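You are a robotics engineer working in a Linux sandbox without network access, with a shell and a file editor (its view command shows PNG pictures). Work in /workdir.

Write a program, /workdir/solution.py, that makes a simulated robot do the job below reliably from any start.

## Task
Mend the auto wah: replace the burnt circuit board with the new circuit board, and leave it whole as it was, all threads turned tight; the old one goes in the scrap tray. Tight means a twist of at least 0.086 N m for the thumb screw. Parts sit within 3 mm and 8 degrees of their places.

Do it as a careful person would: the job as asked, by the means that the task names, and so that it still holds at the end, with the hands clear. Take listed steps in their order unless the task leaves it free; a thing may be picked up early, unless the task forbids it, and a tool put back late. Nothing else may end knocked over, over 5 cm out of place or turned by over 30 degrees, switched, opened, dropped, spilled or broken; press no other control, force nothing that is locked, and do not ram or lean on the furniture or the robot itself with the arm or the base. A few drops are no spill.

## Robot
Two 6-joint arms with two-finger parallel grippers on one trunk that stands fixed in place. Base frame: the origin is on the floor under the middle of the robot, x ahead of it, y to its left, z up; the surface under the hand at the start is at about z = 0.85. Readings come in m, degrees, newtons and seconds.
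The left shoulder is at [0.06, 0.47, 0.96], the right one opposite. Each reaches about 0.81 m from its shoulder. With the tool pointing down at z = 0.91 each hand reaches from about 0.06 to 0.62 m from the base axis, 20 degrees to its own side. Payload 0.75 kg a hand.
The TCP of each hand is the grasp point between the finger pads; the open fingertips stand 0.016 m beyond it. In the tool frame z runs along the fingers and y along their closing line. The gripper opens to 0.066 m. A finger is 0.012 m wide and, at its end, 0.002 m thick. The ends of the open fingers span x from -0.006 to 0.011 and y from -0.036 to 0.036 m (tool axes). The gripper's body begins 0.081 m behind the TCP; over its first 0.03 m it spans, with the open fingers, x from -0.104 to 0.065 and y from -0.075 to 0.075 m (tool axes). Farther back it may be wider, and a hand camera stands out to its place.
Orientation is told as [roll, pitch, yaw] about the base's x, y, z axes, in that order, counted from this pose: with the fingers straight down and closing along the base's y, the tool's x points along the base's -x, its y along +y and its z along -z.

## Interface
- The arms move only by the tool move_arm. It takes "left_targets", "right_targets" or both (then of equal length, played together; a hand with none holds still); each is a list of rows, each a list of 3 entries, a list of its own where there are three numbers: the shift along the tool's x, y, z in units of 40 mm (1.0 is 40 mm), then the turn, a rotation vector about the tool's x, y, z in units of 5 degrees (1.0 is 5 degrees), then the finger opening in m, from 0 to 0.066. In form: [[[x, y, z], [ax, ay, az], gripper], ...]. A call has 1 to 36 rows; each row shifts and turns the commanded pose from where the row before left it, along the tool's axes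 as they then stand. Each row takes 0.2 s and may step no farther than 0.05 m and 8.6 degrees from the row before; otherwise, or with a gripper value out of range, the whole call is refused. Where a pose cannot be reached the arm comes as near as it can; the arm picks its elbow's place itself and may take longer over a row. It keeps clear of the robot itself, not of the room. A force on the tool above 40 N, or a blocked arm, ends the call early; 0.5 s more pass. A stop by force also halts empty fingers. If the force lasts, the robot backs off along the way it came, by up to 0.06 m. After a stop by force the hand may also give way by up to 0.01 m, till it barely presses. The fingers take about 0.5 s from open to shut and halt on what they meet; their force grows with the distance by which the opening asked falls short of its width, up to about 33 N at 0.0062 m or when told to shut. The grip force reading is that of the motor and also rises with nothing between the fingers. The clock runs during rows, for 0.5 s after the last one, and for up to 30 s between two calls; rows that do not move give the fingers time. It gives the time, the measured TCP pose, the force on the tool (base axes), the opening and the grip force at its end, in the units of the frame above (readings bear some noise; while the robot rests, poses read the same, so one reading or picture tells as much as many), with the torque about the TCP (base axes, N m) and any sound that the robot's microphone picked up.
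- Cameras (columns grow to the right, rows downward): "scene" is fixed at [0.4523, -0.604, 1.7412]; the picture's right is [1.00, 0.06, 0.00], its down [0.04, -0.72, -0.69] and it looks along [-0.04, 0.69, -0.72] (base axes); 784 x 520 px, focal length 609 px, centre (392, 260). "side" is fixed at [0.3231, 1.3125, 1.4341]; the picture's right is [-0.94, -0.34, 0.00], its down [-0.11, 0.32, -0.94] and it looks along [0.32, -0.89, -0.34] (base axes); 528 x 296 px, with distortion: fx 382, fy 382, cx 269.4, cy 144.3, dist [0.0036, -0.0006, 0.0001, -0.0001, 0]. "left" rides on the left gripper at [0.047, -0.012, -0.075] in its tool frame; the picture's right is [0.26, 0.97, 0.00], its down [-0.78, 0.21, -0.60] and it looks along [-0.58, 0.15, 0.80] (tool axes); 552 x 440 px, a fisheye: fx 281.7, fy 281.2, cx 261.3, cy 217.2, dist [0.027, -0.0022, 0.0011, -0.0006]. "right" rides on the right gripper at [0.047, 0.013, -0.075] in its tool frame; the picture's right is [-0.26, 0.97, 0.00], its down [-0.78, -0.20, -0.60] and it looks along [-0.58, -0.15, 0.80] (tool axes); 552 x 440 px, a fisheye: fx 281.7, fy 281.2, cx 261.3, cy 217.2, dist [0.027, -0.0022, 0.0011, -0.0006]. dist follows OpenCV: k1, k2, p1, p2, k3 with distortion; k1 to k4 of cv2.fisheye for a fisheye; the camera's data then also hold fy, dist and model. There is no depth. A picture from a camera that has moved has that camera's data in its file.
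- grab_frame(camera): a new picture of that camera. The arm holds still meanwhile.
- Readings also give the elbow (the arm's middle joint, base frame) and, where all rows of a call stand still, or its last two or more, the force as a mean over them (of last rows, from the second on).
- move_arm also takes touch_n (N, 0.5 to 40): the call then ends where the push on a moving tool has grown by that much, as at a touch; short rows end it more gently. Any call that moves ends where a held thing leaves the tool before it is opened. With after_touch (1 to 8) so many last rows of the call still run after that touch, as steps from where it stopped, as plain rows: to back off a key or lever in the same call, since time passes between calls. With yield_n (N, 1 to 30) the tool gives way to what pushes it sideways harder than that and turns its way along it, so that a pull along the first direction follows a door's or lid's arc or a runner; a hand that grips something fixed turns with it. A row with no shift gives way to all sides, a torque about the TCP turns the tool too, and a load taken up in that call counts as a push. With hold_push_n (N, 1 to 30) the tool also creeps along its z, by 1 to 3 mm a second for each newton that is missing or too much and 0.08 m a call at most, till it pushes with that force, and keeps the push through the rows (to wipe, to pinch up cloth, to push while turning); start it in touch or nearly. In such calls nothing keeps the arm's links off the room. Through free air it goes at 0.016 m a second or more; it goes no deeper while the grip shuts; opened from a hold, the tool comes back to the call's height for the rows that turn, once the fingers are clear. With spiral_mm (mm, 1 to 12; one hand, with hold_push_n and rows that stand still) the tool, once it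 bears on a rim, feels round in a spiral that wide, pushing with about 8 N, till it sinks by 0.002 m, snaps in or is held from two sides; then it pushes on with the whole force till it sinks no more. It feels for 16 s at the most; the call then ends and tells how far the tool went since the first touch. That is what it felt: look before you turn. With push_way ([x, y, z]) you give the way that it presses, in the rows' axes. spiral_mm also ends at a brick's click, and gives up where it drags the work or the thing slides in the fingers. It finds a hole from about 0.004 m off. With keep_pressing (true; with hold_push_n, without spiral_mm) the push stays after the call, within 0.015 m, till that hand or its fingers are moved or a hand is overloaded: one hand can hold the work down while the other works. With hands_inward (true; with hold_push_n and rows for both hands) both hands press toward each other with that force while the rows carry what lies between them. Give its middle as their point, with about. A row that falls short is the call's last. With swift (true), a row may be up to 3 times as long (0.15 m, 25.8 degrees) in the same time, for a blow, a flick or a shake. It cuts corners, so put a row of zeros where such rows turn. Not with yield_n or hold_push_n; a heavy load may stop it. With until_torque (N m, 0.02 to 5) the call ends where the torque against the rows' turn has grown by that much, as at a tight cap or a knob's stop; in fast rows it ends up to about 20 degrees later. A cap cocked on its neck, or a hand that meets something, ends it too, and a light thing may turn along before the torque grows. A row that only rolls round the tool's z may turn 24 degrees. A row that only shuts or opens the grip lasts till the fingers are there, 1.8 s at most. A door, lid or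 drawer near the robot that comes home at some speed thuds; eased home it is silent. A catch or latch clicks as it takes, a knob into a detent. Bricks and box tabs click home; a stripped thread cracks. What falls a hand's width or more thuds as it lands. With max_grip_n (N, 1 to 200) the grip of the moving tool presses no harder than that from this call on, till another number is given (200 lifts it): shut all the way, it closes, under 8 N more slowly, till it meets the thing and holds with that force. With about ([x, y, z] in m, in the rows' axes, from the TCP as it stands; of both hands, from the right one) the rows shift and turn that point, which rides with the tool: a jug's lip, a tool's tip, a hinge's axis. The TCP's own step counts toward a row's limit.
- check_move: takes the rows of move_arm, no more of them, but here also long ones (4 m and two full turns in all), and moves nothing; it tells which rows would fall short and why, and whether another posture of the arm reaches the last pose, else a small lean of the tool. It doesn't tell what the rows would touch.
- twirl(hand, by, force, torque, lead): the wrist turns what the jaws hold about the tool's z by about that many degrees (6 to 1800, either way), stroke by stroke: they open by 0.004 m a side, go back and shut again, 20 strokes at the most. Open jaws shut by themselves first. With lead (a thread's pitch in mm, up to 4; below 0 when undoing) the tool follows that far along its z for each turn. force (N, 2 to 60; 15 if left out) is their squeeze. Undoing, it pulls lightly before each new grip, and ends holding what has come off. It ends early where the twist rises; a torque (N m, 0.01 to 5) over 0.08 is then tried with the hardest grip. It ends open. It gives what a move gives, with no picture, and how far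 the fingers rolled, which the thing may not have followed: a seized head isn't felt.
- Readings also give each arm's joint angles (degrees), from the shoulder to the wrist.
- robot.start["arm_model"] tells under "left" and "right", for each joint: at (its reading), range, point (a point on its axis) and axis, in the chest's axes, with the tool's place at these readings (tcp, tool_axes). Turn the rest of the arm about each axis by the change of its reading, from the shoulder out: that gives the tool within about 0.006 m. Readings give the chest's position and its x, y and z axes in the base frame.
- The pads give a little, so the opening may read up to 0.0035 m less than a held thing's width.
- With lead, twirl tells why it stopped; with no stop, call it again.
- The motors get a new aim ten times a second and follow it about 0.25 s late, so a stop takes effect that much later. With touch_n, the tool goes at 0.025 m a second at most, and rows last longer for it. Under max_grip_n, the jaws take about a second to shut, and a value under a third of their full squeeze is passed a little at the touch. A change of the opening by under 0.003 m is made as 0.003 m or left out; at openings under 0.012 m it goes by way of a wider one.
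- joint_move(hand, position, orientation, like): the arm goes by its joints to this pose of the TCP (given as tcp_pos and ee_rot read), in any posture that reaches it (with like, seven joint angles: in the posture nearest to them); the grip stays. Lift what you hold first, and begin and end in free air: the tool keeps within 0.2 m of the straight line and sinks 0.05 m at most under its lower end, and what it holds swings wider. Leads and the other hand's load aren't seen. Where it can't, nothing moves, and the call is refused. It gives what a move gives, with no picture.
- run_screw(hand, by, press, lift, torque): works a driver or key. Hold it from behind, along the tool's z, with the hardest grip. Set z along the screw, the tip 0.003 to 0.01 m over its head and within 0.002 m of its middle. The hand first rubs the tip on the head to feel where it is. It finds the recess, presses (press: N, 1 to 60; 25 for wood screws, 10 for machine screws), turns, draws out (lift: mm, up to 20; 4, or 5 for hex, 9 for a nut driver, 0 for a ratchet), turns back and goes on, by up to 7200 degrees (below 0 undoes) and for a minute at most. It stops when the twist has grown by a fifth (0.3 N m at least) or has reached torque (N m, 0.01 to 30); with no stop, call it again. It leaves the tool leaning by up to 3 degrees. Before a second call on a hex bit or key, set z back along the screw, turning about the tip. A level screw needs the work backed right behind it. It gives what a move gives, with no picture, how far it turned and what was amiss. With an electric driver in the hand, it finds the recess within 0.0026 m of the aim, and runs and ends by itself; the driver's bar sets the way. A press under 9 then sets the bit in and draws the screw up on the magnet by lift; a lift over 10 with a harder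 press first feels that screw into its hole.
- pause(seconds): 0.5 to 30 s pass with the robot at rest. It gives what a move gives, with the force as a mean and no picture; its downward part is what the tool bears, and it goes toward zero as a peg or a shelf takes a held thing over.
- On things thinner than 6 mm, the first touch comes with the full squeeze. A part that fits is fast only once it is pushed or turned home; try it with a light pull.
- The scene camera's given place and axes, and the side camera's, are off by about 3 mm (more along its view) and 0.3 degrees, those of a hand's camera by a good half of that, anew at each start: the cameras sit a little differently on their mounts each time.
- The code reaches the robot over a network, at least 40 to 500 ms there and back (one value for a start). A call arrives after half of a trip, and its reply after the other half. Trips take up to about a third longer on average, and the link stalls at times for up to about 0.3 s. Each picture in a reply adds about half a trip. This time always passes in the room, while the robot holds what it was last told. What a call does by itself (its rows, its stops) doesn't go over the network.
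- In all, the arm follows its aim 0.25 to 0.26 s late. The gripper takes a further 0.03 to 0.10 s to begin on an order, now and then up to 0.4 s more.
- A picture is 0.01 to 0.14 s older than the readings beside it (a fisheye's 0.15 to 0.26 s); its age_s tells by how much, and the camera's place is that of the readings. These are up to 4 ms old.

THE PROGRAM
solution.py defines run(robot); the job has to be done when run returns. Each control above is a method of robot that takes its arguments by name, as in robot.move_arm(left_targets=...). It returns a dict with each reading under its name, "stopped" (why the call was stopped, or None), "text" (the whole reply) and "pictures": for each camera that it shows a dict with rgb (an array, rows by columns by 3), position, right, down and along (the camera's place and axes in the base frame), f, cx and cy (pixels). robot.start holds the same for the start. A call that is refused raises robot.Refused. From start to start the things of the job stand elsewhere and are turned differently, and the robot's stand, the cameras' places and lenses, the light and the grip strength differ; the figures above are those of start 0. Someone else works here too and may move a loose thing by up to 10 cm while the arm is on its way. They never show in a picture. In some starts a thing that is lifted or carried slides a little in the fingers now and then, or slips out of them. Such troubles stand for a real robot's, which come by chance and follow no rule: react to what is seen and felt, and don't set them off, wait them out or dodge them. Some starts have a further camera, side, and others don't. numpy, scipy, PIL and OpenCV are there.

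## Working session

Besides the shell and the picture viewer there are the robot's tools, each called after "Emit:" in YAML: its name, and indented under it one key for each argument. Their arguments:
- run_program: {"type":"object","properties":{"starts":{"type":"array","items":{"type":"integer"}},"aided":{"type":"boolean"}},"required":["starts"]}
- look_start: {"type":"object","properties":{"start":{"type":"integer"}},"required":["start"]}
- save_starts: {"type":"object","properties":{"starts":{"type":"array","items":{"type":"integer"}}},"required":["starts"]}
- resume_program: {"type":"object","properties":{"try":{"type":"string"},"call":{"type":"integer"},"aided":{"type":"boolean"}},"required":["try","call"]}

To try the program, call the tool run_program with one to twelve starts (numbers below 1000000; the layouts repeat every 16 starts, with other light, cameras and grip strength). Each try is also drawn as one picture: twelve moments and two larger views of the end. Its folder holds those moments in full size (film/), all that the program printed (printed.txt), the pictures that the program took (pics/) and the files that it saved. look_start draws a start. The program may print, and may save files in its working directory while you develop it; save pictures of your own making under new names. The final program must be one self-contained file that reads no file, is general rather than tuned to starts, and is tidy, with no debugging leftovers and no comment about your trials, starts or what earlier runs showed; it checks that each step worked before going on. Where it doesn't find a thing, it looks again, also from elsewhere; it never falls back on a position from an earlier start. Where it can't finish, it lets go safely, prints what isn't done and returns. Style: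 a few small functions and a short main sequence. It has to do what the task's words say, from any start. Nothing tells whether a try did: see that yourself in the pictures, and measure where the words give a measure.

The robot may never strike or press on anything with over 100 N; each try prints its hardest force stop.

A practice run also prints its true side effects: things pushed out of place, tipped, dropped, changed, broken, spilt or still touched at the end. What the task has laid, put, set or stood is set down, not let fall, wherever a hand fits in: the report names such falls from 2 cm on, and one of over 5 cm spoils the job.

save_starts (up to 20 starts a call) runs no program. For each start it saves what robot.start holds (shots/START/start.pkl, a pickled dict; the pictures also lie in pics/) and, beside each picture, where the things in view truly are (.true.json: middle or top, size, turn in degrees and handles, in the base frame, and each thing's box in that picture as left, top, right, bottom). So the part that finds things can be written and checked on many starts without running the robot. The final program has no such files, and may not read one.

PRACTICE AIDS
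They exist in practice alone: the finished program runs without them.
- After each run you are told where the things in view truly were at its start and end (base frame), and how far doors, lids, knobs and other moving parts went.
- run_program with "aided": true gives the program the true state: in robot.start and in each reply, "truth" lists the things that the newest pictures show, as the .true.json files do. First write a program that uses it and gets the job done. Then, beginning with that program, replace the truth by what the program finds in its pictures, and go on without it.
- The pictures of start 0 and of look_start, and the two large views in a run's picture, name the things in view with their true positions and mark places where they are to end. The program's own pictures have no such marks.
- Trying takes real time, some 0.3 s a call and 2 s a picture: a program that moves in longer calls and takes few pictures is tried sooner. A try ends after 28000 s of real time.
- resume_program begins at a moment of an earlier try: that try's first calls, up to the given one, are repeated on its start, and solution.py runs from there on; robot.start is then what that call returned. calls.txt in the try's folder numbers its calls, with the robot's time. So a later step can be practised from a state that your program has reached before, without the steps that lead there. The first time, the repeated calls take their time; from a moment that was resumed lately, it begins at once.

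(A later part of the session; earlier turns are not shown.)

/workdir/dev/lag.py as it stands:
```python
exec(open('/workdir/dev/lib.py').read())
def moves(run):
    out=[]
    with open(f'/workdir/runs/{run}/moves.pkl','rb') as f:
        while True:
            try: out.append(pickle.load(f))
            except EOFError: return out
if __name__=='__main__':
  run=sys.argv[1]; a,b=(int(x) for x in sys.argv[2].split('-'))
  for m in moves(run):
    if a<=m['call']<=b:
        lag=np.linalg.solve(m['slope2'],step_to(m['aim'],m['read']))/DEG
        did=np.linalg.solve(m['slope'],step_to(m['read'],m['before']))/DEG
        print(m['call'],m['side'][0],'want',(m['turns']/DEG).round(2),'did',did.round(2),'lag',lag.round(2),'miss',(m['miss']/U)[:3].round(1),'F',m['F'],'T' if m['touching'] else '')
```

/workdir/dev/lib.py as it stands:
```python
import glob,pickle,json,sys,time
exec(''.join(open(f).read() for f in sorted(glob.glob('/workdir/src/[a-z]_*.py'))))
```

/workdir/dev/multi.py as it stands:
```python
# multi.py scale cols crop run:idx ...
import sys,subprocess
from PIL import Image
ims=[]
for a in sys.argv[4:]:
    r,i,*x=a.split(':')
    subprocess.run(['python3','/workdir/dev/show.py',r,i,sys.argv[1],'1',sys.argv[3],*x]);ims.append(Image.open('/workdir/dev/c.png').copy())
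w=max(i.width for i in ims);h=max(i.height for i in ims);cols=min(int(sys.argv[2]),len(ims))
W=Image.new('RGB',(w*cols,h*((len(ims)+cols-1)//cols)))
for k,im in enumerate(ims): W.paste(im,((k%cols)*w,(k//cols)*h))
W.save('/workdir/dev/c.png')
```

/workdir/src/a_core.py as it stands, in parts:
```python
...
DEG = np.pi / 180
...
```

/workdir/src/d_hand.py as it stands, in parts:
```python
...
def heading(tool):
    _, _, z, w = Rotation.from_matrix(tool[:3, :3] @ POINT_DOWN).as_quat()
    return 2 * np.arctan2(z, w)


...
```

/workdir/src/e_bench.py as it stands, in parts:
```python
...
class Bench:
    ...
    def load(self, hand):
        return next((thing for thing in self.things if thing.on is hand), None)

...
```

```bash
cd /workdir; for s in 9 3 13; do echo == $s; grep "PECK\|spiral\|TRUE thumb\|load\|gripped" runs/022_start$s/log.txt | awk '/load/{l=$0; next} /TRUE/{ if ($0 ~ /0.91\]/) next; print; next} {print $0, " ", l}' | sed 's/  */ /g' | cut -c1-330; done; echo; tail -22 runs/022_start5/log.txt | cut -c1-300
```

```text
== 9
 TRUE thumb screw [0.286, 0.192, 0.9] 30.0 1 [0.889, 0.911]
### PECK screw rack (0, 0) [ 0.6 1.6 -2.5 0.2 0.3 -0.5] [-2.2, 2.6, 2.2] load screw 0.92 [-0.3, 0.1, -19.2] [0.1, 0.6, -0.4] [0.92]
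 TRUE thumb screw [0.285, 0.193, 0.876] 30.0 1 [0.865, 0.887]
### PECK screw rack (0, 0) [-0.7 0.6 -3.2 0.4 0.3 0.1] [-0.3, -0.5, 4.2] load screw 1.00 [-0.1, 0.1, -19.4] [0.1, 0.7, -0.4] [1.0]
 TRUE thumb screw [0.284, 0.193, 0.875] 31.0 1 [0.864, 0.886]
### PECK screw rack (0.8, 0) [ 0.9 0.8 -3.5 0.6 0.2 -0. ] [-1.2, 1.7, 4.5] load screw 1.00 [0.0, 0.2, -19.7] [0.0, 0.8, -0.4] [1.0]
### PECK screw rack (-0.8, 0) [-0. -0.2 -3.5 0.2 -0. -0. ] [-2.5, 2.5, 1.4] load screw 1.00 [0.1, 0.2, -19.8] [0.0, 0.8, -0.4] [1.0]
### PECK screw rack (0, 0.8) [-0.5 0.5 -3.1 0.3 0.2 0.2] [-0.6, 0.2, 2.6] load screw 1.00 [0.1, 0.2, -19.9] [0.0, 0.9, -0.4] [1.0]
### PECK screw rack (0, -0.8) [-0.5 0.3 -2.2 0.3 0.3 -0.6] [-0.1, 0.9, 1.6] load screw 1.00 [0.2, 0.2, -20.0] [0.0, 0.9, -0.4] [1.0]
### PECK screw rack (1.5, 0) [ 1.7 0.8 -2.5 0.5 0.1 0.2] [0.2, 1.1, 1.8] load screw 1.00 [0.2, 0.3, -20.1] [-0.0, 1.0, -0.4] [1.0]
### PECK screw rack (-1.5, 0) [-0.8 1.6 -2.3 0.2 0.3 -0.3] [0.0, 0.9, 3.1] load screw 1.00 [0.3, 0.2, -20.2] [-0.0, 1.1, -0.4] [1.0]
### PECK screw rack (0, 1.5) [-0.4 1.5 -3.6 0.3 0.2 0. ] [-0.4, 0.3, 5.4] load screw 1.00 [0.3, 0.2, -20.3] [0.0, 1.1, -0.4] [1.0]
### PECK screw rack (0, -1.5) [-0. -1.1 -2.6 0.2 0.2 -0.2] [-0.3, 0.5, 2.4] load screw 1.00 [0.3, 0.2, -20.3] [-0.0, 1.1, -0.4] [1.0]
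#224 spiral 15.4 s left t=366.4 tool [0.2904 0.1967 0.884 ] [4.7, -4.8, -5.4] F [-0.5, 1.0, 0.2] T [-0.18, -0.07, -0.01] gap 0.0144 32.9 the left tool went since the first touch: [-0.0027, -0.0014, -0.0118] | stopped in row 4 (left hand): it sank and bears again, or is held from two sides; the commanded pose is now the measured 
### PECK screw rack spiral [ -0.6 0.5 -14.9 -0.7 -0.5 0.1] [-0.5, 1.0, 0.2] load screw 1.00 [0.3, 0.2, -20.4] [-0.0, 1.2, -0.4] [1.0]
 TRUE thumb screw [0.284, 0.193, 0.865] 32.0 2 [0.854, 0.876]
 TRUE thumb screw [0.358, 0.221, 0.945] 31.0 1 [0.935, 0.956]
### PECK back plate (0, 0) [ 0.2 0.7 -2.9 0.5 0.2 -0.2] [0.6, -0.3, 3.5] load screw 1.00 [0.3, 0.3, -20.1] [0.0, 1.2, -0.4] [1.0]
 TRUE thumb screw [0.359, 0.222, 0.921] 32.0 1 [0.91, 0.932]
### PECK back plate (0, 0) [ 0.8 -0.8 -3.4 0.4 0.2 -0.1] [0.1, -0.3, 2.3] load screw 1.00 [0.2, 0.3, -19.9] [0.0, 1.2, -0.4] [1.0]
 TRUE thumb screw [0.359, 0.221, 0.919] 32.0 1 [0.908, 0.93]
### PECK back plate (0.8, 0) [ 0.4 -0.5 -3.4 0.3 0.4 0.2] [1.0, -0.1, 3.9] load screw 1.00 [0.2, 0.3, -19.8] [0.0, 1.2, -0.4] [1.0]
### PECK back plate (-0.8, 0) [-0.8 0.3 -2.7 0.1 0.6 0.2] [-2.8, 3.1, 3.9] load screw 0.92 [0.2, 0.4, -19.8] [0.0, 1.2, -0.4] [0.92]
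### PECK back plate (0, 0.8) [ 0.4 0.6 -4.1 0.5 0.4 0. ] [-3.8, 2.5, 0.3] load screw 1.00 [0.2, 0.3, -19.8] [0.0, 1.2, -0.4] [1.0]
### PECK back plate (0, -0.8) [ 0.3 -0.4 -3.5 0.4 0.4 -0.7] [-1.5, 0.9, 2.9] load screw 1.00 [0.2, 0.2, -19.8] [0.0, 1.2, -0.4] [1.0]
### PECK back plate (1.5, 0) [ 1.3 0.3 -2.9 0.6 1. -0.3] [-3.9, 1.7, 6.2] load screw 1.00 [0.2, 0.3, -19.9] [0.0, 1.2, -0.4] [1.0]
### PECK back plate (-1.5, 0) [-2.3 0.6 -1.2 0.3 0.2 -0. ] [-6.6, 5.0, 3.5] load screw 1.00 [0.2, 0.4, -19.9] [0.0, 1.2, -0.4] [1.0]
### PECK back plate (0, 1.5) [-0.6 0.8 -2.6 0.1 0.5 -0.3] [-1.2, 1.5, 5.7] load screw 1.00 [0.2, 0.3, -19.9] [0.0, 1.2, -0.4] [1.0]
### PECK back plate (0, -1.5) [-0.2 -1.4 -2.5 -0.2 0.4 -0.3] [-2.5, 4.6, 3.4] load screw 1.00 [0.2, 0.3, -19.8] [0.0, 1.2, -0.4] [1.0]
#367 spiral 12.8 s left t=575.1 tool [0.3748 0.2373 0.93 ] [6.0, -4.4, -4.3] F [0.8, -0.7, 2.4] T [-0.12, 0.11, 0.03] gap 0.0144 33.1 the left tool went since the first touch: [0.006, 0.0105, -0.0118] | stopped in row 4 (left hand): it sank and bears again, or is held from two sides; the commanded pose is now the measured one lo
### PECK back plate spiral [ 8.6 12. -12.7 0.4 -0.6 0.1] [0.8, -0.7, 2.4] load screw 1.00 [0.2, 0.2, -19.8] [0.0, 1.2, -0.4] [1.0]
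== 3
 TRUE thumb screw [0.285, 0.095, 0.9] 21.0 1 [0.89, 0.911]
### PECK screw rack (0, 0) [-0.5 1. -2.6 0.3 0.8 0.1] [-0.9, 2.9, 3.1] load screw 1.00 [0.6, 0.1, -20.6] [0.0, -0.0, 0.1] [1.0]
 TRUE thumb screw [0.284, 0.093, 0.876] 22.0 1 [0.865, 0.886]
### PECK screw rack (0, 0) [-0.2 0.7 -1.2 0.1 -0.1 0.1] [0.2, 2.2, 3.0] load screw 0.92 [0.7, 0.0, -20.7] [0.0, 0.0, 0.1] [0.92]
 TRUE thumb screw [0.284, 0.093, 0.877] 22.0 1 [0.866, 0.888]
### PECK screw rack (0.8, 0) [-0.5 1. -2.8 0.6 0.1 -0.1] [-0.8, 2.1, 2.6] load screw 1.00 [0.8, 0.1, -20.9] [0.0, 0.0, 0.1] [1.0]
### PECK screw rack (-0.8, 0) [-0.9 -0.5 -1.7 -0.1 0.2 0.5] [0.6, -0.6, 3.6] load screw 1.00 [0.8, 0.1, -21.0] [0.0, 0.1, 0.1] [1.0]
### PECK screw rack (0, 0.8) [-0.8 1.2 -2.4 0.3 0. -0.3] [-1.5, 4.4, 3.7] load screw 1.00 [0.8, 0.1, -21.0] [0.0, 0.1, 0.1] [1.0]
### PECK screw rack (0, -0.8) [ 0.1 -0.2 -4.5 -0. 0.4 0.2] [-2.4, 4.6, -0.3] load screw 1.00 [0.9, 0.1, -21.1] [0.0, 0.1, 0.1] [1.0]
### PECK screw rack (1.5, 0) [ 0.2 0.2 -3.5 -0. 0.6 0.1] [-0.8, 0.5, 4.1] load screw 0.92 [0.9, 0.1, -21.2] [0.0, 0.1, 0.1] [0.92]
### PECK screw rack (-1.5, 0) [-2.4 1.1 -2.3 0.3 -0.2 -0.2] [-4.7, 6.9, 2.9] load screw 0.92 [0.9, 0.2, -21.3] [0.0, 0.2, 0.1] [0.92]
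### PECK screw rack (0, 1.5) [-0.3 0.9 -3. -0. 0.2 0.4] [-3.3, 4.9, 2.8] load screw 1.00 [0.9, 0.2, -21.3] [0.0, 0.2, 0.1] [1.0]
### PECK screw rack (0, -1.5) [-1.3 -2.1 -2. 0. 1. -0.2] [-1.6, 2.9, 7.6] load screw 1.00 [0.9, 0.2, -21.4] [0.0, 0.2, 0.1] [1.0]
#213 spiral 6.0 s left t=284.1 tool [0.2833 0.0924 0.886 ] [-2.2, 1.2, 2.0] F [-1.7, 1.2, -1.2] T [-0.01, -0.13, -0.04] gap 0.0144 33.4 the left tool went since the first touch: [-0.0007, -0.0003, -0.0107] | stopped in row 4 (left hand): it sank and bears again, or is held from two sides; the commanded pose is now the measured o
### PECK screw rack spiral [ 1.1 0.8 -13.8 -0.2 -0.5 -0.1] [-1.7, 1.2, -1.2] load screw 0.92 [1.0, 0.2, -21.4] [0.0, 0.2, 0.1] [0.92]
 TRUE thumb screw [0.285, 0.093, 0.865] 21.0 1 [0.854, 0.876]
 TRUE thumb screw [0.36, 0.121, 0.947] 21.0 1 [0.936, 0.958]
### PECK back plate (0, 0) [ 0.9 -0.8 -1.9 0.1 -0.2 0. ] [-3.5, 4.6, 0.4] load screw 0.85 [0.9, 0.0, -21.1] [0.0, 0.2, 0.1] [0.85]
 TRUE thumb screw [0.361, 0.121, 0.921] 21.0 1 [0.91, 0.932]
### PECK back plate (0, 0) [-0.3 0.3 -4.8 0.8 0.2 -0.2] [-5.3, 5.5, -1.9] load screw 1.00 [0.8, 0.0, -20.9] [0.0, 0.2, 0.1] [1.0]
 TRUE thumb screw [0.359, 0.122, 0.918] 21.0 0 [0.907, 0.929]
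### PECK back plate (0.8, 0) [ 0.1 0.8 -3.8 1. 0. -0.2] [-1.3, 1.5, 1.8] load screw 0.92 [0.7, -0.1, -20.8] [0.1, 0.2, 0.1] [0.92]
### PECK back plate (-0.8, 0) [-0.1 0.2 -2.6 0.5 -0.5 -0.4] [-2.2, 2.7, 1.7] load screw 0.92 [0.7, 0.0, -20.9] [0.1, 0.2, 0.1] [0.92]
### PECK back plate (0, 0.8) [ 1.5 -0.1 -2.1 0.4 -0.4 0.3] [-1.6, 2.6, 4.7] load screw 0.92 [0.7, 0.1, -21.0] [0.0, 0.2, 0.1] [0.92]
### PECK back plate (0, -0.8) [ 0.6 -0.9 -2.5 0.4 -0.2 0. ] [-3.9, 3.5, 2.2] load screw 0.92 [0.8, 0.1, -21.0] [0.0, 0.2, 0.1] [0.92]
### PECK back plate (1.5, 0) [ 0.6 0.3 -3.3 0.4 0.4 -0.2] [-5.9, 6.5, -0.6] load screw 1.00 [0.8, 0.0, -21.1] [0.0, 0.2, 0.1] [1.0]
### PECK back plate (-1.5, 0) [-2.3 -0.4 3.2 -0.5 0.3 -0.1] [-3.3, 3.6, -0.1] load screw 0.92 [0.8, 0.1, -21.1] [0.0, 0.2, 0.1] [0.92]
### PECK back plate (0, 1.5) [-0.6 1. -2.1 0.4 0.1 -0. ] [-4.4, 3.0, 1.5] load screw 1.00 [0.8, 0.0, -21.1] [0.0, 0.2, 0.1] [1.0]
### PECK back plate (0, -1.5) [ 1.3 -2.6 -1.1 -0.1 -0.1 -0.1] [-4.0, 3.9, 2.8] load screw 0.92 [0.8, -0.0, -21.0] [0.0, 0.2, 0.1] [0.92]
#343 spiral 8.0 s left t=436.5 tool [0.3593 0.1215 0.9352] [-2.4, 1.7, 1.3] F [1.2, -1.0, 1.7] T [0.06, -0.13, 0.01] gap 0.0144 32.9 the left tool went since the first touch: [-0.002, -0.0006, -0.0077] | stopped in row 4 (left hand): it sank and bears again, or is held from two sides; the commanded pose is now the measured one l
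### PECK back plate spiral [ 0.9 -0.4 -8.9 -0.3 -0. -0.3] [1.2, -1.0, 1.7] load screw 0.92 [0.8, 0.0, -21.1] [0.1, 0.2, 0.1] [0.92]
 TRUE thumb screw [0.361, 0.121, 0.914] 20.0 0 [0.903, 0.925]
== 13
 TRUE thumb screw [0.333, -0.006, 0.9] 23.0 0 [0.889, 0.911]
### PECK screw rack (0, 0) [-0.3 1.2 -2.4 0.3 0.3 0.3] [-4.8, 7.4, 5.2] load screw 0.93 [0.6, 0.1, -18.5] [0.3, 0.4, -0.3] [0.93]
 TRUE thumb screw [0.334, -0.007, 0.876] 23.0 0 [0.865, 0.887]
### PECK screw rack (0, 0) [ 0.2 -0.8 0.7 -0.4 -0.2 0.2] [2.6, -4.6, 2.0] load screw 1.00 [0.7, 0.2, -18.8] [0.3, 0.4, -0.3] [1.0]
 TRUE thumb screw [0.334, -0.009, 0.879] 23.0 1 [0.868, 0.89]
### PECK screw rack (0.8, 0) [ 0.3 1.4 -3.1 0.3 0.2 -0. ] [-8.3, 14.3, 0.0] load screw 1.00 [0.8, 0.2, -18.9] [0.3, 0.5, -0.3] [1.0]
### PECK screw rack (-0.8, 0) [-0.8 1.1 2.3 -0.3 0.2 -0. ] [-4.7, 9.9, -2.6] load screw 1.00 [0.9, 0.2, -19.0] [0.3, 0.6, -0.3] [1.0]
### PECK screw rack (0, 0.8) [-0.2 1.3 -1.6 -0.2 0.3 -0.2] [-2.0, 2.6, 2.3] load screw 1.00 [0.9, 0.2, -19.1] [0.3, 0.6, -0.3] [1.0]
### PECK screw rack (0, -0.8) [ 0.4 -1.3 -0.1 -0.6 0.4 0.1] [1.7, -2.9, 4.3] load screw 1.00 [0.9, 0.2, -19.1] [0.3, 0.7, -0.3] [1.0]
### PECK screw rack (1.5, 0) [ 2.2 -1.1 -1.8 -0.3 -0. -0.4] [-4.7, 8.4, -0.5] load screw 1.00 [1.0, 0.2, -19.2] [0.3, 0.7, -0.3] [1.0]
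### PECK screw rack (-1.5, 0) [-2.3 1.2 -0.5 0.1 -0.2 0.1] [1.9, -3.0, -2.3] load screw 0.86 [1.0, 0.3, -19.2] [0.3, 0.7, -0.3] [0.86]
### PECK screw rack (0, 1.5) [-1.3 3.4 -2.1 0.7 -0.3 -0. ] [-4.6, 8.1, 3.0] load screw 1.00 [1.0, 0.2, -19.3] [0.3, 0.8, -0.3] [1.0]
### PECK screw rack (0, -1.5) [-1.1 -1.7 -2.3 0.4 -0. 0. ] [-3.7, 4.4, 4.5] load screw 1.00 [1.0, 0.2, -19.3] [0.4, 0.8, -0.3] [1.0]
#216 spiral 12.5 s left t=302.9 tool [ 0.3316 -0.0041 0.8842] [1.5, -2.2, -3.4] F [0.9, -2.2, 3.5] T [-0.07, -0.08, -0.04] gap 0.0144 32.9 the left tool went since the first touch: [-0.0008, -0.0024, -0.0114] | stopped in row 4 (left hand): it sank and bears again, or is held from two sides; the commanded pose is now the measure
### PECK screw rack spiral [ 1.7 -0.1 -13.6 0. -0.6 -0.8] [0.9, -2.2, 3.5] load screw 1.00 [1.0, 0.2, -19.4] [0.3, 0.9, -0.3] [1.0]
 TRUE thumb screw [0.335, -0.008, 0.865] 22.0 2 [0.854, 0.876]
 TRUE thumb screw [0.408, 0.02, 0.951] 23.0 3 [0.94, 0.963]
### PECK back plate (0, 0) [ 0.6 -0.9 -3. 0.4 0.6 0. ] [-12.5, 16.4, -1.4] load screw 1.00 [1.0, 0.3, -19.2] [0.4, 0.9, -0.3] [1.0]
 TRUE thumb screw [0.41, 0.021, 0.917] 23.0 0 [0.906, 0.928]
### PECK back plate (0, 0) [-2.2 0.7 2.6 0.1 -0.2 0.1] [-4.5, 6.7, -4.1] load screw 1.00 [-0.0, 0.2, -18.5] [0.3, 9.8, -0.4] [1.0]
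 TRUE thumb screw [0.408, 0.022, 0.926] 23.0 10 [0.913, 0.938]
### PECK back plate (0.8, 0) [-0.9 -0.5 -3.2 -0.6 1. 0.4] [-12.3, 15.5, -3.3] load screw 1.00 [-0.1, 0.2, -18.4] [0.4, 9.5, -0.4] [1.0]
### PECK back plate (-0.8, 0) [-1.8 -0.3 4.9 -0.2 -0.1 0.3] [-6.1, 8.5, -1.6] load screw 1.00 [-0.1, 0.1, -18.4] [0.3, 9.4, -0.4] [1.0]
### PECK back plate (0, 0.8) [ 0.5 0.2 -0.8 0.5 -0.7 0. ] [-4.1, 5.4, 1.6] load screw 1.00 [-0.1, 0.2, -18.3] [0.4, 9.3, -0.4] [1.0]
### PECK back plate (0, -0.8) [ 0.4 -0.1 -0.9 0.8 -0.7 0.3] [-3.6, 3.7, 5.1] load screw 1.00 [-0.1, 0.2, -18.3] [0.4, 9.2, -0.4] [1.0]
### PECK back plate (1.5, 0) [ 2.9 -1.6 3. -0.3 -0.7 -0. ] [-4.0, 6.5, -0.4] load screw 1.00 [-0.1, 0.1, -18.3] [0.5, 9.1, -0.4] [1.0]
### PECK back plate (-1.5, 0) [-1.8 0. 0.8 -0.2 0.3 0.1] [9.8, -14.4, 1.8] load screw 1.00 [-0.1, 0.1, -18.3] [0.4, 9.0, -0.4] [1.0]
### PECK back plate (0, 1.5) [ 0.9 0.8 4. -0.2 -0.7 0.4] [0.1, 0.3, 0.1] load screw 1.00 [-0.1, 0.2, -18.3] [0.4, 9.0, -0.4] [1.0]
### PECK back plate (0, -1.5) [-0.2 -1.8 -0.9 0.1 0.3 -0.1] [0.7, -1.1, 5.8] load screw 1.00 [-0.1, 0.2, -18.2] [0.5, 8.9, -0.4] [1.0]
#354 spiral 18.4 s left t=463.0 tool [0.406 0.0293 0.9395] [0.6, -11.9, -2.0] F [12.8, -17.8, 7.6] T [0.08, 0.02, 0.01] gap 0.0144 32.9 the left tool went since the first touch: [0.0001, 0.0026, -0.0002] load screw 1.00 [-0.1, 0.2, -18.2] [0.5, 8.8, -0.4] [1.0]
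### PECK back plate spiral [ 2.3 3.1 -1.3 -1.2 -2.3 0.5] [12.8, -17.8, 7.6] load screw 1.00 [-0.1, 0.2, -18.2] [0.5, 8.8, -0.4] [1.0]
 TRUE thumb screw [0.412, 0.025, 0.922] 24.0 13 [0.909, 0.935]

   LOOK 2 #11 right [-2.3  9.7  0.8  1.6 -2.6  1.2] plate 0.99 [0.0, 0.0, 0.0] [0.0, 0.0, 0.0] | case 1.00 [412.6, 21.2, 908.0] [0.0, 0.0, 0.2]
   LOOK 3 #15 left [ 0.6  0.7  1.9  0.4 -0.4  3.4] plate 0.89 [0.0, 0.0, 0.0] [0.0, 0.0, 0.0] | screw 0.97 [0.0, 51.0, 2.8] [0.0, 0.0, 0.0]
   miss [ 2.5 -1.2  0.5 -0.2 -0.1 -0. ] bias [ 1.3 -0.4  0.1 -0.1 -0.   0. ] 
   miss [ 1.3 -1.8  1.9 -0.5  0.1  0.1] bias [ 1.8 -1.2  0.9 -0.2 -0.1  0. ] 
   LOOK 4 #19 left [ 1.4  1.   1.3  0.1 -0.2  3.5] plate 0.95 [0.0, 0.0, 0.0] [0.0, 0.0, 0.0] | screw 1.00 [0.0, 51.0, 2.5] [0.0, 0.0, 0.0]
   miss [-0.8  1.4  1.1  0.6  0.2 -0.1] bias [ 1.6 -0.7  1.3 -0.  -0.   0. ] 
   miss [-0.6 -0.8  2.   0.1  0.2  0. ] bias [ 1.4 -0.9  2.1 -0.1  0.   0. ] 
   miss [ 1.5 -1.2  0.8  0.2 -0.2 -0.1] bias [ 2.  -1.4  2.4 -0.1  0.  -0. ] 
   miss [-19.8 -24.5   2.2  -1.4  -0.   -2.5] bias [-1.  -4.4  3.3 -1.   0.  -0.9] 
   miss [-20.1 -24.3   2.7  -1.2   0.1  -2.6] bias [-4.  -7.4  4.7 -1.9  0.  -1.8] 
   LOOK 5 #27 left [ 1.7  2.4  1.6  0.1 -0.   3.4] plate 0.95 [0.0, 0.0, 0.0] [0.0, 0.0, 0.0] | screw 0.00 [0.0, 51.0, 2.5] [0.0, 0.0, 0.0]
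   miss [-20.5 -25.4   2.1  -1.   -0.1  -2. ] bias [ -7.  -10.4   5.6  -2.6   0.   -2.7] 
   miss [-20.7 -25.3   2.6  -0.8  -0.2  -1.3] bias [-10.  -13.4   6.8  -3.1  -0.1  -3.6] 
   miss [-21.2 -25.1   2.6  -0.4   0.1  -0.6] bias [-13.  -16.4   8.   -3.2  -0.1  -3.9] 
   miss [-21.3 -25.1   2.6  -0.4   0.2  -0.6] bias [-16.  -19.4   9.2  -3.4  -0.   -4.2] 
   miss [-21.1 -25.2   2.6  -0.4   0.1  -0.8] bias [-19.  -22.4  10.4  -3.6   0.   -4.6] 
   miss [-20.9 -25.    2.5  -0.4   0.1  -1. ] bias [-22.  -25.4  11.6  -3.7   0.   -5.2] 
   miss [-20.9 -24.9   2.6  -0.3   0.1  -0.8] bias [-25.  -28.4  12.8  -3.9   0.1  -5.7] 
   miss [-20.8 -24.9   2.5  -0.3   0.1  -0.8] bias [-28.  -31.4  14.   -4.    0.1  -6.1] 
   LOOK 6 #37 left [1.8 2.8 1.5 0.1 0.1 3.4] plate 0.97 [0.0, 0.0, 0.0] [0.0, 0.0, 0.0] | screw 0.00 [0.0, 51.0, 2.5] [0.0, 0.0, 0.0]
   miss [-20.9 -25.4   1.9  -0.3  -0.1  -0.7] bias [-31.  -34.4  14.7  -4.    0.1  -6.5] 
#39 send left t=56.4 tool [0.4347 0.099  0.9297] [-0.4, -0.1, 151.0] F [0.2, 0.6, 0.1] T [0.23, 0.14, -0.02] gap 0.0259 0.0 stopped in row 1 (left hand): the arm was blocked (hand on something outside); the commanded pose is now the measured one
```

```bash
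cd /workdir && python3 - <<'EOF'
__name__='x'
exec(open('/workdir/dev/lag.py').read())
for m in moves('022_start5')[:8]:
    print(m['call'],'before',m['before'][:3,3],'read',m['read'][:3,3],'aim',m['aim'][:3,3],'hd %.1f %.1f %.1f'%tuple(heading(m[k])/DEG for k in ('before','read','aim')),(m['joints']/DEG).round(1),m['F'])
st=pickle.load(open('/workdir/runs/022_start5/start.pkl','rb')); print(st['arm_model']['left']['range'])
EOF
sed -n 18,28p runs/022_start5/calls.txt; python3 dev/multi.py 1 3 0,0,552,440 022_start5:4 022_start5:5 022_start5:6
```

```text
16 before [0.4114 0.0737 0.9742] read [0.4095 0.0726 0.9395] aim [0.4107 0.0711 0.9372] hd -3.5 -3.4 -3.4 [48.5 37.8  0.  56.3  0.5 86.1 45. ] [1.3, -2.3, 3.9]
17 before [0.4095 0.0726 0.9395] read [0.4106 0.0731 0.9381] aim [0.4141 0.071  0.9415] hd -3.4 -3.5 -3.4 [48.5 38.   0.  56.3  0.2 86.1 45. ] [-11.2, 11.8, -3.4]
20 before [0.4109 0.0728 0.9393] read [0.4119 0.0701 0.9391] aim [0.413 0.069 0.953] hd -3.5 -3.4 -3.4 [48.5 38.   0.  56.   0.5 85.5 45. ] [12.3, -13.8, 1.5]
21 before [0.4119 0.0701 0.9391] read [0.4117 0.0721 0.9382] aim [0.4129 0.0715 0.9534] hd -3.4 -3.5 -3.5 [48.5 38.   0.  56.3  0.1 85.7 44.9] [8.3, -9.3, -1.6]
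22 before [0.4117 0.0721 0.9382] read [0.4097 0.0725 0.9274] aim [0.4112 0.0708 0.9276] hd -3.5 -3.4 -3.4 [48.5 38.   0.  58.2  0.5 83.9 44.9] [-9.4, 9.9, 0.1]
24 before [0.431  0.0958 0.9264] read [0.4309 0.0953 0.926 ] aim [0.4126 0.0668 0.932 ] hd 149.8 152.3 149.8 [  45.6   38.3    0.    58.    -0.9   84.7 -162.1] [-13.0, 24.3, -0.1]
25 before [0.4309 0.0953 0.926 ] read [0.4312 0.0952 0.9255] aim [0.409  0.0644 0.9435] hd 152.3 152.4 148.9 [  45.6   38.2    0.    58.3   -0.8   84.3 -162. ] [9.2, 3.6, 1.8]
28 before [0.4312 0.0952 0.9257] read [0.4313 0.0949 0.9258] aim [0.4063 0.0593 0.934 ] hd 152.4 151.8 148.1 [  45.6   38.1    0.    58.3   -0.7   84.2 -162.6] [-3.3, 16.9, 2.9]
[[-175.0, 175.0], [-104.0, 70.0], [0.0, 0.0], [2.0, 178.0], [-175.0, 175.0], [-105.0, 126.0], [-175.0, 175.0]]
18 34.1 s pause
19 34.3 s grab_frame
20 35.5 s move_arm
21 36.5 s move_arm
22 38.4 s move_arm
23 41.7 s move_arm
24 42.6 s move_arm
25 43.7 s move_arm
26 44.9 s pause
27 45.0 s grab_frame
28 46.3 s move_arm
```

View /workdir/runs/022_start5/film.png

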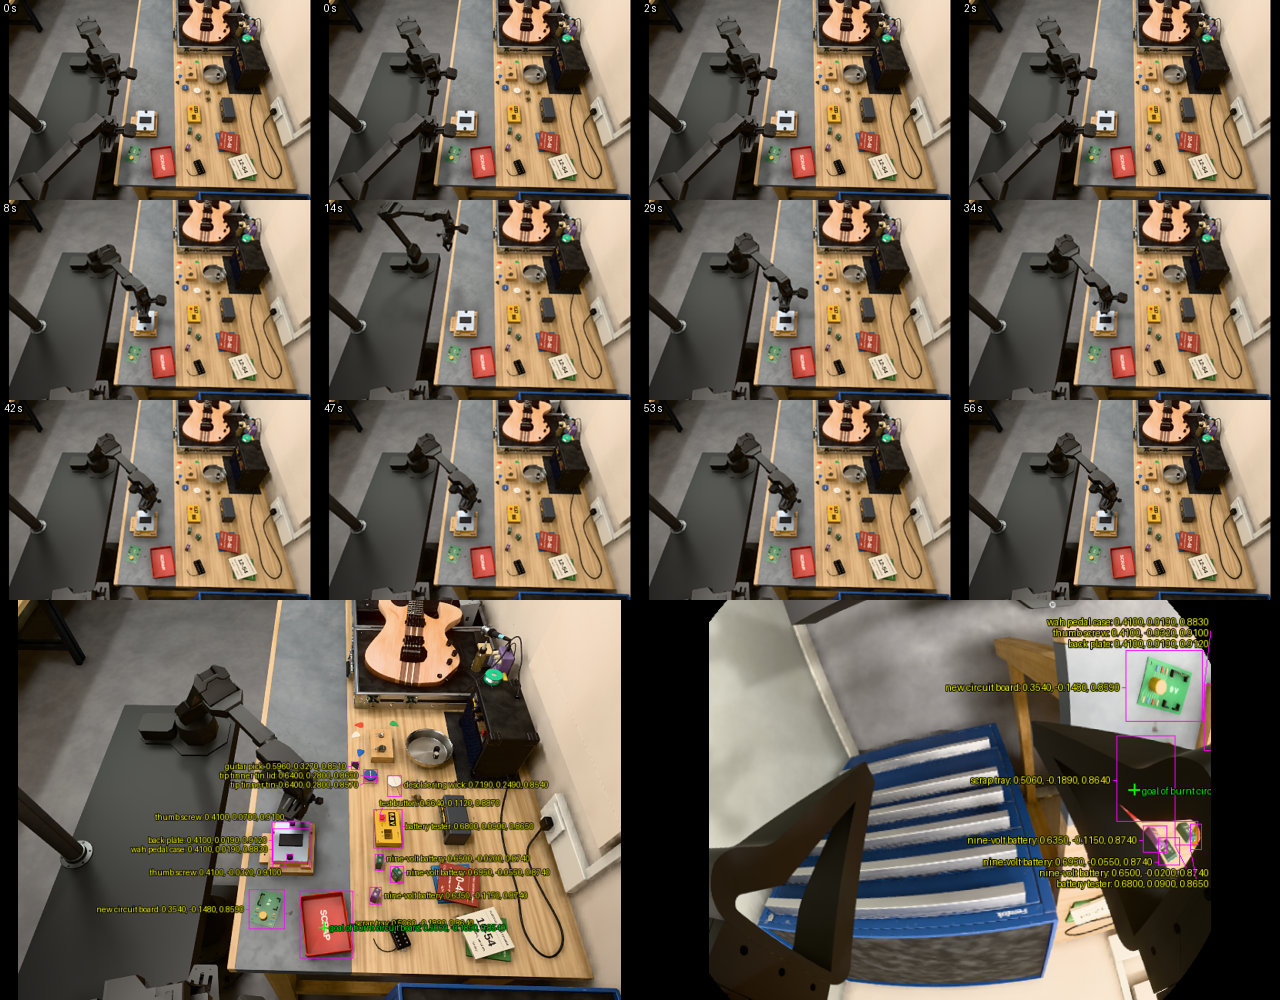

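```bash
cd /workdir && for s in 9 3 13; do echo == $s; awk '/ aim /{n++; a=$0; if(n==1) f=$0} /miss/{m=$0} /PECK/{print n, f, "|", a, "|", $0; n=0}' runs/022_start$s/log.txt | sed 's/  */ /g; s/### PECK//; s/screw rack/R/; s/back plate/P/' | cut -c1-150; done; grep -B12 -A8 "PECK back plate (0, 0) \[ 0.6" runs/022_start13/log.txt | cut -c1-200
```

```text
== 9
9 aim [ 1.4 -1.9 -0.1] -4.8 | aim [-0.1 -0.4 -0. ] -1.3 |  R (0, 0) [ 0.6 1.6 -2.5 0.2 0.3 -0.5] [-2.2, 2.6, 2.2]
7 aim [ 0.1 -0.8 -0.1] -3.7 | aim [0.2 0.2 0. ] -0.9 |  R (0, 0) [-0.7 0.6 -3.2 0.4 0.3 0.1] [-0.3, -0.5, 4.2]
3 aim [ 0.2 -1. -0.1] -2.9 | aim [-0.3 0. -0. ] -2.5 |  R (0.8, 0) [ 0.9 0.8 -3.5 0.6 0.2 -0. ] [-1.2, 1.7, 4.5]
9 aim [-0.7 -1.4 -0.2] -2.7 | aim [-0. -0.6 -0. ] 0.0 |  R (-0.8, 0) [-0. -0.2 -3.5 0.2 -0. -0. ] [-2.5, 2.5, 1.4]
9 aim [-0. -0.6 -0.1] -3.1 | aim [0.6 0.1 0.1] -1.1 |  R (0, 0.8) [-0.5 0.5 -3.1 0.3 0.2 0.2] [-0.6, 0.2, 2.6]
9 aim [-0.1 -0.6 -0.1] -4.3 | aim [ 0.3 -1.1 -0.1] -0.8 |  R (0, -0.8) [-0.5 0.3 -2.2 0.3 0.3 -0.6] [-0.1, 0.9, 1.6]
9 aim [-0.5 -1.2 -0.1] -4.2 | aim [0.2 0.5 0.1] -0.8 |  R (1.5, 0) [ 1.7 0.8 -2.5 0.5 0.1 0.2] [0.2, 1.1, 1.8]
9 aim [ 0.8 -0.6 0. ] -1.9 | aim [-1.3 -0.7 -0.2] 0.1 |  R (-1.5, 0) [-0.8 1.6 -2.3 0.2 0.3 -0.3] [0.0, 0.9, 3.1]
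3 aim [ 0.8 -1.6 -0.1] -3.6 | aim [-0. -0.2 -0. ] -2.5 |  R (0, 1.5) [-0.4 1.5 -3.6 0.3 0.2 0. ] [-0.4, 0.3, 5.4]
9 aim [ 1.3 -0.8 0. ] -3.4 | aim [-0.6 -0.2 -0.1] -1.0 |  R (0, -1.5) [-0. -1.1 -2.6 0.2 0.2 -0.2] [-0.3, 0.5, 2.4]
0 aim [ 1.3 -0.8 0. ] -3.4 | aim [-0.6 -0.2 -0.1] -1.0 |  R spiral [ -0.6 0.5 -14.9 -0.7 -0.5 0.1] [-0.5, 1.0, 0.2]
4 aim [-0.1 1.3 0.1] -4.2 | aim [-0.3 -0.1 -0. ] -2.0 |  P (0, 0) [ 0.2 0.7 -2.9 0.5 0.2 -0.2] [0.6, -0.3, 3.5]
9 aim [ 0.7 -0.6 -0. ] -3.4 | aim [-0.3 1.6 0.1] -1.1 |  P (0, 0) [ 0.8 -0.8 -3.4 0.4 0.2 -0.1] [0.1, -0.3, 2.3]
9 aim [-0.1 -0.8 -0.1] -3.6 | aim [0.3 0.4 0.1] -0.9 |  P (0.8, 0) [ 0.4 -0.5 -3.4 0.3 0.4 0.2] [1.0, -0.1, 3.9]
9 aim [-0.5 -0.2 -0. ] -3.7 | aim [0.2 0.6 0.1] -1.2 |  P (-0.8, 0) [-0.8 0.3 -2.7 0.1 0.6 0.2] [-2.8, 3.1, 3.9]
7 aim [-1.3 -0.4 -0.1] -3.6 | aim [-0.1 0.1 0. ] -1.0 |  P (0, 0.8) [ 0.4 0.6 -4.1 0.5 0.4 0. ] [-3.8, 2.5, 0.3]
8 aim [ 0.7 -0.1 0. ] -4.4 | aim [-0.1 -0.2 -0. ] -1.6 |  P (0, -0.8) [ 0.3 -0.4 -3.5 0.4 0.4 -0.7] [-1.5, 0.9, 2.9]
2 aim [0.2 0.7 0.1] -4.5 | aim [-0.2 0.2 0. ] -4.3 |  P (1.5, 0) [ 1.3 0.3 -2.9 0.6 1. -0.3] [-3.9, 1.7, 6.2]
8 aim [-0.3 -0.5 -0.1] -4.4 | aim [-0.1 -0.1 -0. ] -1.1 |  P (-1.5, 0) [-2.3 0.6 -1.2 0.3 0.2 -0. ] [-6.6, 5.0, 3.5]
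4 aim [-0.8 -1.4 -0.2] -3.2 | aim [-0.3 -0.1 -0. ] -1.4 |  P (0, 1.5) [-0.6 0.8 -2.6 0.1 0.5 -0.3] [-1.2, 1.5, 5.7]
9 aim [ 1.6 -0.5 0.1] -2.8 | aim [0.5 0.6 0.1] -0.5 |  P (0, -1.5) [-0.2 -1.4 -2.5 -0.2 0.4 -0.3] [-2.5, 4.6, 3.4]
0 aim [ 1.6 -0.5 0.1] -2.8 | aim [0.5 0.6 0.1] -0.5 |  P spiral [ 8.6 12. -12.7 0.4 -0.6 0.1] [0.8, -0.7, 2.4]
== 3
9 aim [ 0.7 0.1 -0. ] -5.8 | aim [ 0.6 -1.7 0. ] -3.7 |  R (0, 0) [-0.5 1. -2.6 0.3 0.8 0.1] [-0.9, 2.9, 3.1]
9 aim [ 0.5 -1.7 0. ] -2.9 | aim [ 0.9 0.7 -0.1] -0.3 |  R (0, 0) [-0.2 0.7 -1.2 0.1 -0.1 0.1] [0.2, 2.2, 3.0]
5 aim [-0.2 -1.2 0. ] -4.4 | aim [ 0.2 -0. -0. ] -2.4 |  R (0.8, 0) [-0.5 1. -2.8 0.6 0.1 -0.1] [-0.8, 2.1, 2.6]
9 aim [ 1. -0.8 -0. ] -4.5 | aim [-0.2 -0.4 0. ] -0.8 |  R (-0.8, 0) [-0.9 -0.5 -1.7 -0.1 0.2 0.5] [0.6, -0.6, 3.6]
3 aim [ 0.5 -0.8 0. ] -3.9 | aim [ 0.2 -0.1 -0. ] -2.3 |  R (0, 0.8) [-0.8 1.2 -2.4 0.3 0. -0.3] [-1.5, 4.4, 3.7]
9 aim [ 1.2 -1.6 0. ] -2.9 | aim [ 0.2 1.3 -0.1] -1.0 |  R (0, -0.8) [ 0.1 -0.2 -4.5 -0. 0.4 0.2] [-2.4, 4.6, -0.3]
9 aim [ 0.5 -1.9 0.1] -3.6 | aim [ 0.7 0.5 -0. ] -2.3 |  R (1.5, 0) [ 0.2 0.2 -3.5 -0. 0.6 0.1] [-0.8, 0.5, 4.1]
8 aim [ 1.3 -0.6 -0. ] -3.7 | aim [ 0.3 0.1 -0. ] -0.8 |  R (-1.5, 0) [-2.4 1.1 -2.3 0.3 -0.2 -0.2] [-4.7, 6.9, 2.9]
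5 aim [-0.9 -1.1 0.1] -5.4 | aim [ 0.2 -0.2 0. ] -2.5 |  R (0, 1.5) [-0.3 0.9 -3. -0. 0.2 0.4] [-3.3, 4.9, 2.8]
2 aim [-0. -0.5 0. ] -5.3 | aim [-0. -0.1 0. ] -4.5 |  R (0, -1.5) [-1.3 -2.1 -2. 0. 1. -0.2] [-1.6, 2.9, 7.6]
0 aim [-0. -0.5 0. ] -5.3 | aim [-0. -0.1 0. ] -4.5 |  R spiral [ 1.1 0.8 -13.8 -0.2 -0.5 -0.1] [-1.7, 1.2, -1.2]
6 aim [ 1.2 -0.2 -0. ] -4.9 | aim [-0.1 0.1 -0. ] -0.1 |  P (0, 0) [ 0.9 -0.8 -1.9 0.1 -0.2 0. ] [-3.5, 4.6, 0.4]
3 aim [ 0.5 -0.6 0. ] -5.5 | aim [ 0. -0.2 0. ] -4.1 |  P (0, 0) [-0.3 0.3 -4.8 0.8 0.2 -0.2] [-5.3, 5.5, -1.9]
2 aim [ 0.6 0.3 -0. ] -5.6 | aim [-0. -0.1 0. ] -3.8 |  P (0.8, 0) [ 0.1 0.8 -3.8 1. 0. -0.2] [-1.3, 1.5, 1.8]
9 aim [ 0.4 -1. 0. ] -2.7 | aim [ 0.2 -0.5 0. ] -1.6 |  P (-0.8, 0) [-0.1 0.2 -2.6 0.5 -0.5 -0.4] [-2.2, 2.7, 1.7]
3 aim [ 1. -0.4 -0. ] -5.1 | aim [-0.3 -0.2 0. ] -3.5 |  P (0, 0.8) [ 1.5 -0.1 -2.1 0.4 -0.4 0.3] [-1.6, 2.6, 4.7]
9 aim [ 0.7 -0.6 0. ] -4.9 | aim [-0.4 0.1 0. ] -2.6 |  P (0, -0.8) [ 0.6 -0.9 -2.5 0.4 -0.2 0. ] [-3.9, 3.5, 2.2]
3 aim [ 1.5 -0.4 -0. ] -3.9 | aim [ 0.2 0.2 -0. ] -1.4 |  P (1.5, 0) [ 0.6 0.3 -3.3 0.4 0.4 -0.2] [-5.9, 6.5, -0.6]
3 aim [-0.4 -0.8 0. ] -5.1 | aim [-0.1 0.2 -0. ] -5.4 |  P (-1.5, 0) [-2.3 -0.4 3.2 -0.5 0.3 -0.1] [-3.3, 3.6, -0.1]
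9 aim [-0. -1.1 0. ] -4.6 | aim [-0.3 0.1 0. ] -2.2 |  P (0, 1.5) [-0.6 1. -2.1 0.4 0.1 -0. ] [-4.4, 3.0, 1.5]
9 aim [ 0.4 -0.2 -0. ] -4.6 | aim [-0.3 0. 0. ] -1.8 |  P (0, -1.5) [ 1.3 -2.6 -1.1 -0.1 -0.1 -0.1] [-4.0, 3.9, 2.8]
0 aim [ 0.4 -0.2 -0. ] -4.6 | aim [-0.3 0. 0. ] -1.8 |  P spiral [ 0.9 -0.4 -8.9 -0.3 -0. -0.3] [1.2, -1.0, 1.7]
== 13
1 aim [-0.1 -0.1 -0. ] -5.6 | aim [-0.1 -0.1 -0. ] -5.6 |  R (0, 0) [-0.3 1.2 -2.4 0.3 0.3 0.3] [-4.8, 7.4, 5.2]
9 aim [ 0.2 -1.1 -0. ] -3.7 | aim [-0.1 -0.5 -0. ] -1.3 |  R (0, 0) [ 0.2 -0.8 0.7 -0.4 -0.2 0.2] [2.6, -4.6, 2.0]
9 aim [ 2. -1.2 0. ] -6.0 | aim [0.2 0.2 0. ] -3.1 |  R (0.8, 0) [ 0.3 1.4 -3.1 0.3 0.2 -0. ] [-8.3, 14.3, 0.0]
9 aim [ 0.3 -0.2 0. ] -4.7 | aim [ 0.2 -0.4 -0. ] -3.4 |  R (-0.8, 0) [-0.8 1.1 2.3 -0.3 0.2 -0. ] [-4.7, 9.9, -2.6]
9 aim [ 0.4 -0.9 -0. ] -2.4 | aim [-0.5 -0.1 -0. ] -1.1 |  R (0, 0.8) [-0.2 1.3 -1.6 -0.2 0.3 -0.2] [-2.0, 2.6, 2.3]
9 aim [-0.2 -1.6 -0. ] -7.0 | aim [-0. 1.2 0. ] -1.9 |  R (0, -0.8) [ 0.4 -1.3 -0.1 -0.6 0.4 0.1] [1.7, -2.9, 4.3]
6 aim [ 0.8 -0.6 0. ] -5.5 | aim [ 0.1 -0.2 -0. ] 0.3 |  R (1.5, 0) [ 2.2 -1.1 -1.8 -0.3 -0. -0.4] [-4.7, 8.4, -0.5]
3 aim [-0.2 -1.1 -0. ] -2.5 | aim [0.1 0.2 0. ] -1.8 |  R (-1.5, 0) [-2.3 1.2 -0.5 0.1 -0.2 0.1] [1.9, -3.0, -2.3]
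9 aim [ 0.6 -0.3 0. ] -6.1 | aim [0.4 0.2 0. ] -1.9 |  R (0, 1.5) [-1.3 3.4 -2.1 0.7 -0.3 -0. ] [-4.6, 8.1, 3.0]
2 aim [0. 0.4 0. ] -5.9 | aim [0.1 0.3 0. ] -5.8 |  R (0, -1.5) [-1.1 -1.7 -2.3 0.4 -0. 0. ] [-3.7, 4.4, 4.5]
0 aim [0. 0.4 0. ] -5.9 | aim [0.1 0.3 0. ] -5.8 |  R spiral [ 1.7 -0.1 -13.6 0. -0.6 -0.8] [0.9, -2.2, 3.5]
1 aim [-0.2 -0.1 -0. ] -7.7 | aim [-0.2 -0.1 -0. ] -7.7 |  P (0, 0) [ 0.6 -0.9 -3. 0.4 0.6 0. ] [-12.5, 16.4, -1.4]
5 aim [-0. -0.7 -0. ] -4.8 | aim [-0. 0.1 -0. ] -4.6 |  P (0, 0) [-2.2 0.7 2.6 0.1 -0.2 0.1] [-4.5, 6.7, -4.1]
9 aim [-2. -0.7 -0.4] -4.9 | aim [0.2 0.7 0. ] 1.1 |  P (0.8, 0) [-0.9 -0.5 -3.2 -0.6 1. 0.4] [-12.3, 15.5, -3.3]
9 aim [-0.9 -1. -0.2] -1.7 | aim [-0.1 0.1 -0. ] -3.2 |  P (-0.8, 0) [-1.8 -0.3 4.9 -0.2 -0.1 0.3] [-6.1, 8.5, -1.6]
9 aim [ 0.4 -0.4 0.1] -3.2 | aim [-0.6 0.9 -0.1] 0.4 |  P (0, 0.8) [ 0.5 0.2 -0.8 0.5 -0.7 0. ] [-4.1, 5.4, 1.6]
3 aim [0.4 0.1 0.1] -5.4 | aim [ 0.2 -0. 0. ] -4.9 |  P (0, -0.8) [ 0.4 -0.1 -0.9 0.8 -0.7 0.3] [-3.6, 3.7, 5.1]
4 aim [ 0.2 -0.9 0. ] -0.7 | aim [0.2 0. 0. ] -3.1 |  P (1.5, 0) [ 2.9 -1.6 3. -0.3 -0.7 -0. ] [-4.0, 6.5, -0.4]
5 aim [ 0.2 -0.7 0. ] -2.2 | aim [ 0.3 -0. 0. ] -1.4 |  P (-1.5, 0) [-1.8 0. 0.8 -0.2 0.3 0.1] [9.8, -14.4, 1.8]
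9 aim [-0.1 -0.4 -0. ] -1.8 | aim [-0. -0.9 -0. ] -2.5 |  P (0, 1.5) [ 0.9 0.8 4. -0.2 -0.7 0.4] [0.1, 0.3, 0.1]
9 aim [0.2 0.9 0. ] -7.0 | aim [0.1 0.6 0. ] -1.5 |  P (0, -1.5) [-0.2 -1.8 -0.9 0.1 0.3 -0.1] [0.7, -1.1, 5.8]
0 aim [0.2 0.9 0. ] -7.0 | aim [0.1 0.6 0. ] -1.5 |  P spiral [ 2.3 3.1 -1.3 -1.2 -2.3 0.5] [12.8, -17.8, 7.6]
   LOOK 32 #226 left [-4.9  1.7  2.6 -2.   0.7  2. ] plate 1.00 [0.0, 0.0, 0.0] [0.0, 0.0, 0.0]
   miss [ 0.6  1.3 -6.7  0.7  0.3  0.1] bias [ 1.4  0.3 -0.8  0.5  0.4  0. ] 
   load screw 1.00 [1.0, 0.3, -19.3] [0.4, 0.9, -0.3] [1.0]
   LOOK 33 #229 left [-5.1  1.5  2.1 -2.   0.7  2.1] plate 1.00 [0.0, 0.0, 0.0] [0.0, 0.0, 0.0]
   TRUE thumb screw [0.408, 0.02, 0.951] 23.0 3 [0.94, 0.963]
   TRUE thumb screw [0.41, -0.081, 0.91] -90.0 0 [0.899, 0.92]
   TRUE wah pedal case [0.41, -0.03, 0.883] -90.0 0 [0.858, 0.908]
   miss [-0.3 -0.3 -1.8  0.2  0.2  0. ] bias [ 1.3  0.1 -1.5  0.7  0.4  0. ] 
   load screw 1.00 [1.0, 0.3, -19.2] [0.4, 0.9, -0.3] [1.0]
   LOOK 34 #233 left [-5.2  1.6  2.2 -2.   0.7  2.1] plate 0.99 [0.0, 0.0, 0.0] [0.0, 0.0, 0.0]
   miss [-0.5  0.2 -3.7  0.3  0.2 -0. ] bias [ 1.2  0.2 -3.6  0.8  0.5  0. ] 
   aim [-0.2 -0.1 -0. ] -7.7
### PECK back plate (0, 0) [ 0.6 -0.9 -3.   0.4  0.6  0. ] [-12.5, 16.4, -1.4]
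   load screw 0.71 [0.0, 0.3, -18.6] [0.2, 9.9, -0.4] [0.64, 0.64, 0.71, 0.69, 0.64, 0.71, 0.47, 0.71]
   LOOK 35 #237 left [-5.2  1.7  1.8 -2.   0.7  2.2] plate 0.98 [0.0, 0.0, 0.0] [0.0, 0.0, 0.0]
   TRUE thumb screw [0.41, 0.021, 0.917] 23.0 0 [0.906, 0.928]
   TRUE thumb screw [0.41, -0.081, 0.91] -90.0 0 [0.899, 0.92]
   TRUE wah pedal case [0.41, -0.03, 0.883] -90.0 0 [0.858, 0.908]
   miss [-0.5  0.   5.7 -0.6 -0.5 -0.1] bias [ 1.   0.2  0.6  0.4  0.3 -0. ] 
   miss [ 0.9  1.5 -2.1 -0.2 -0.  -0. ] bias [ 1.3  0.9 -0.3  0.5  0.3  0.1] 
   load screw 1.00 [-0.0, 0.2, -18.5] [0.3, 9.8, -0.4] [1.0]
```

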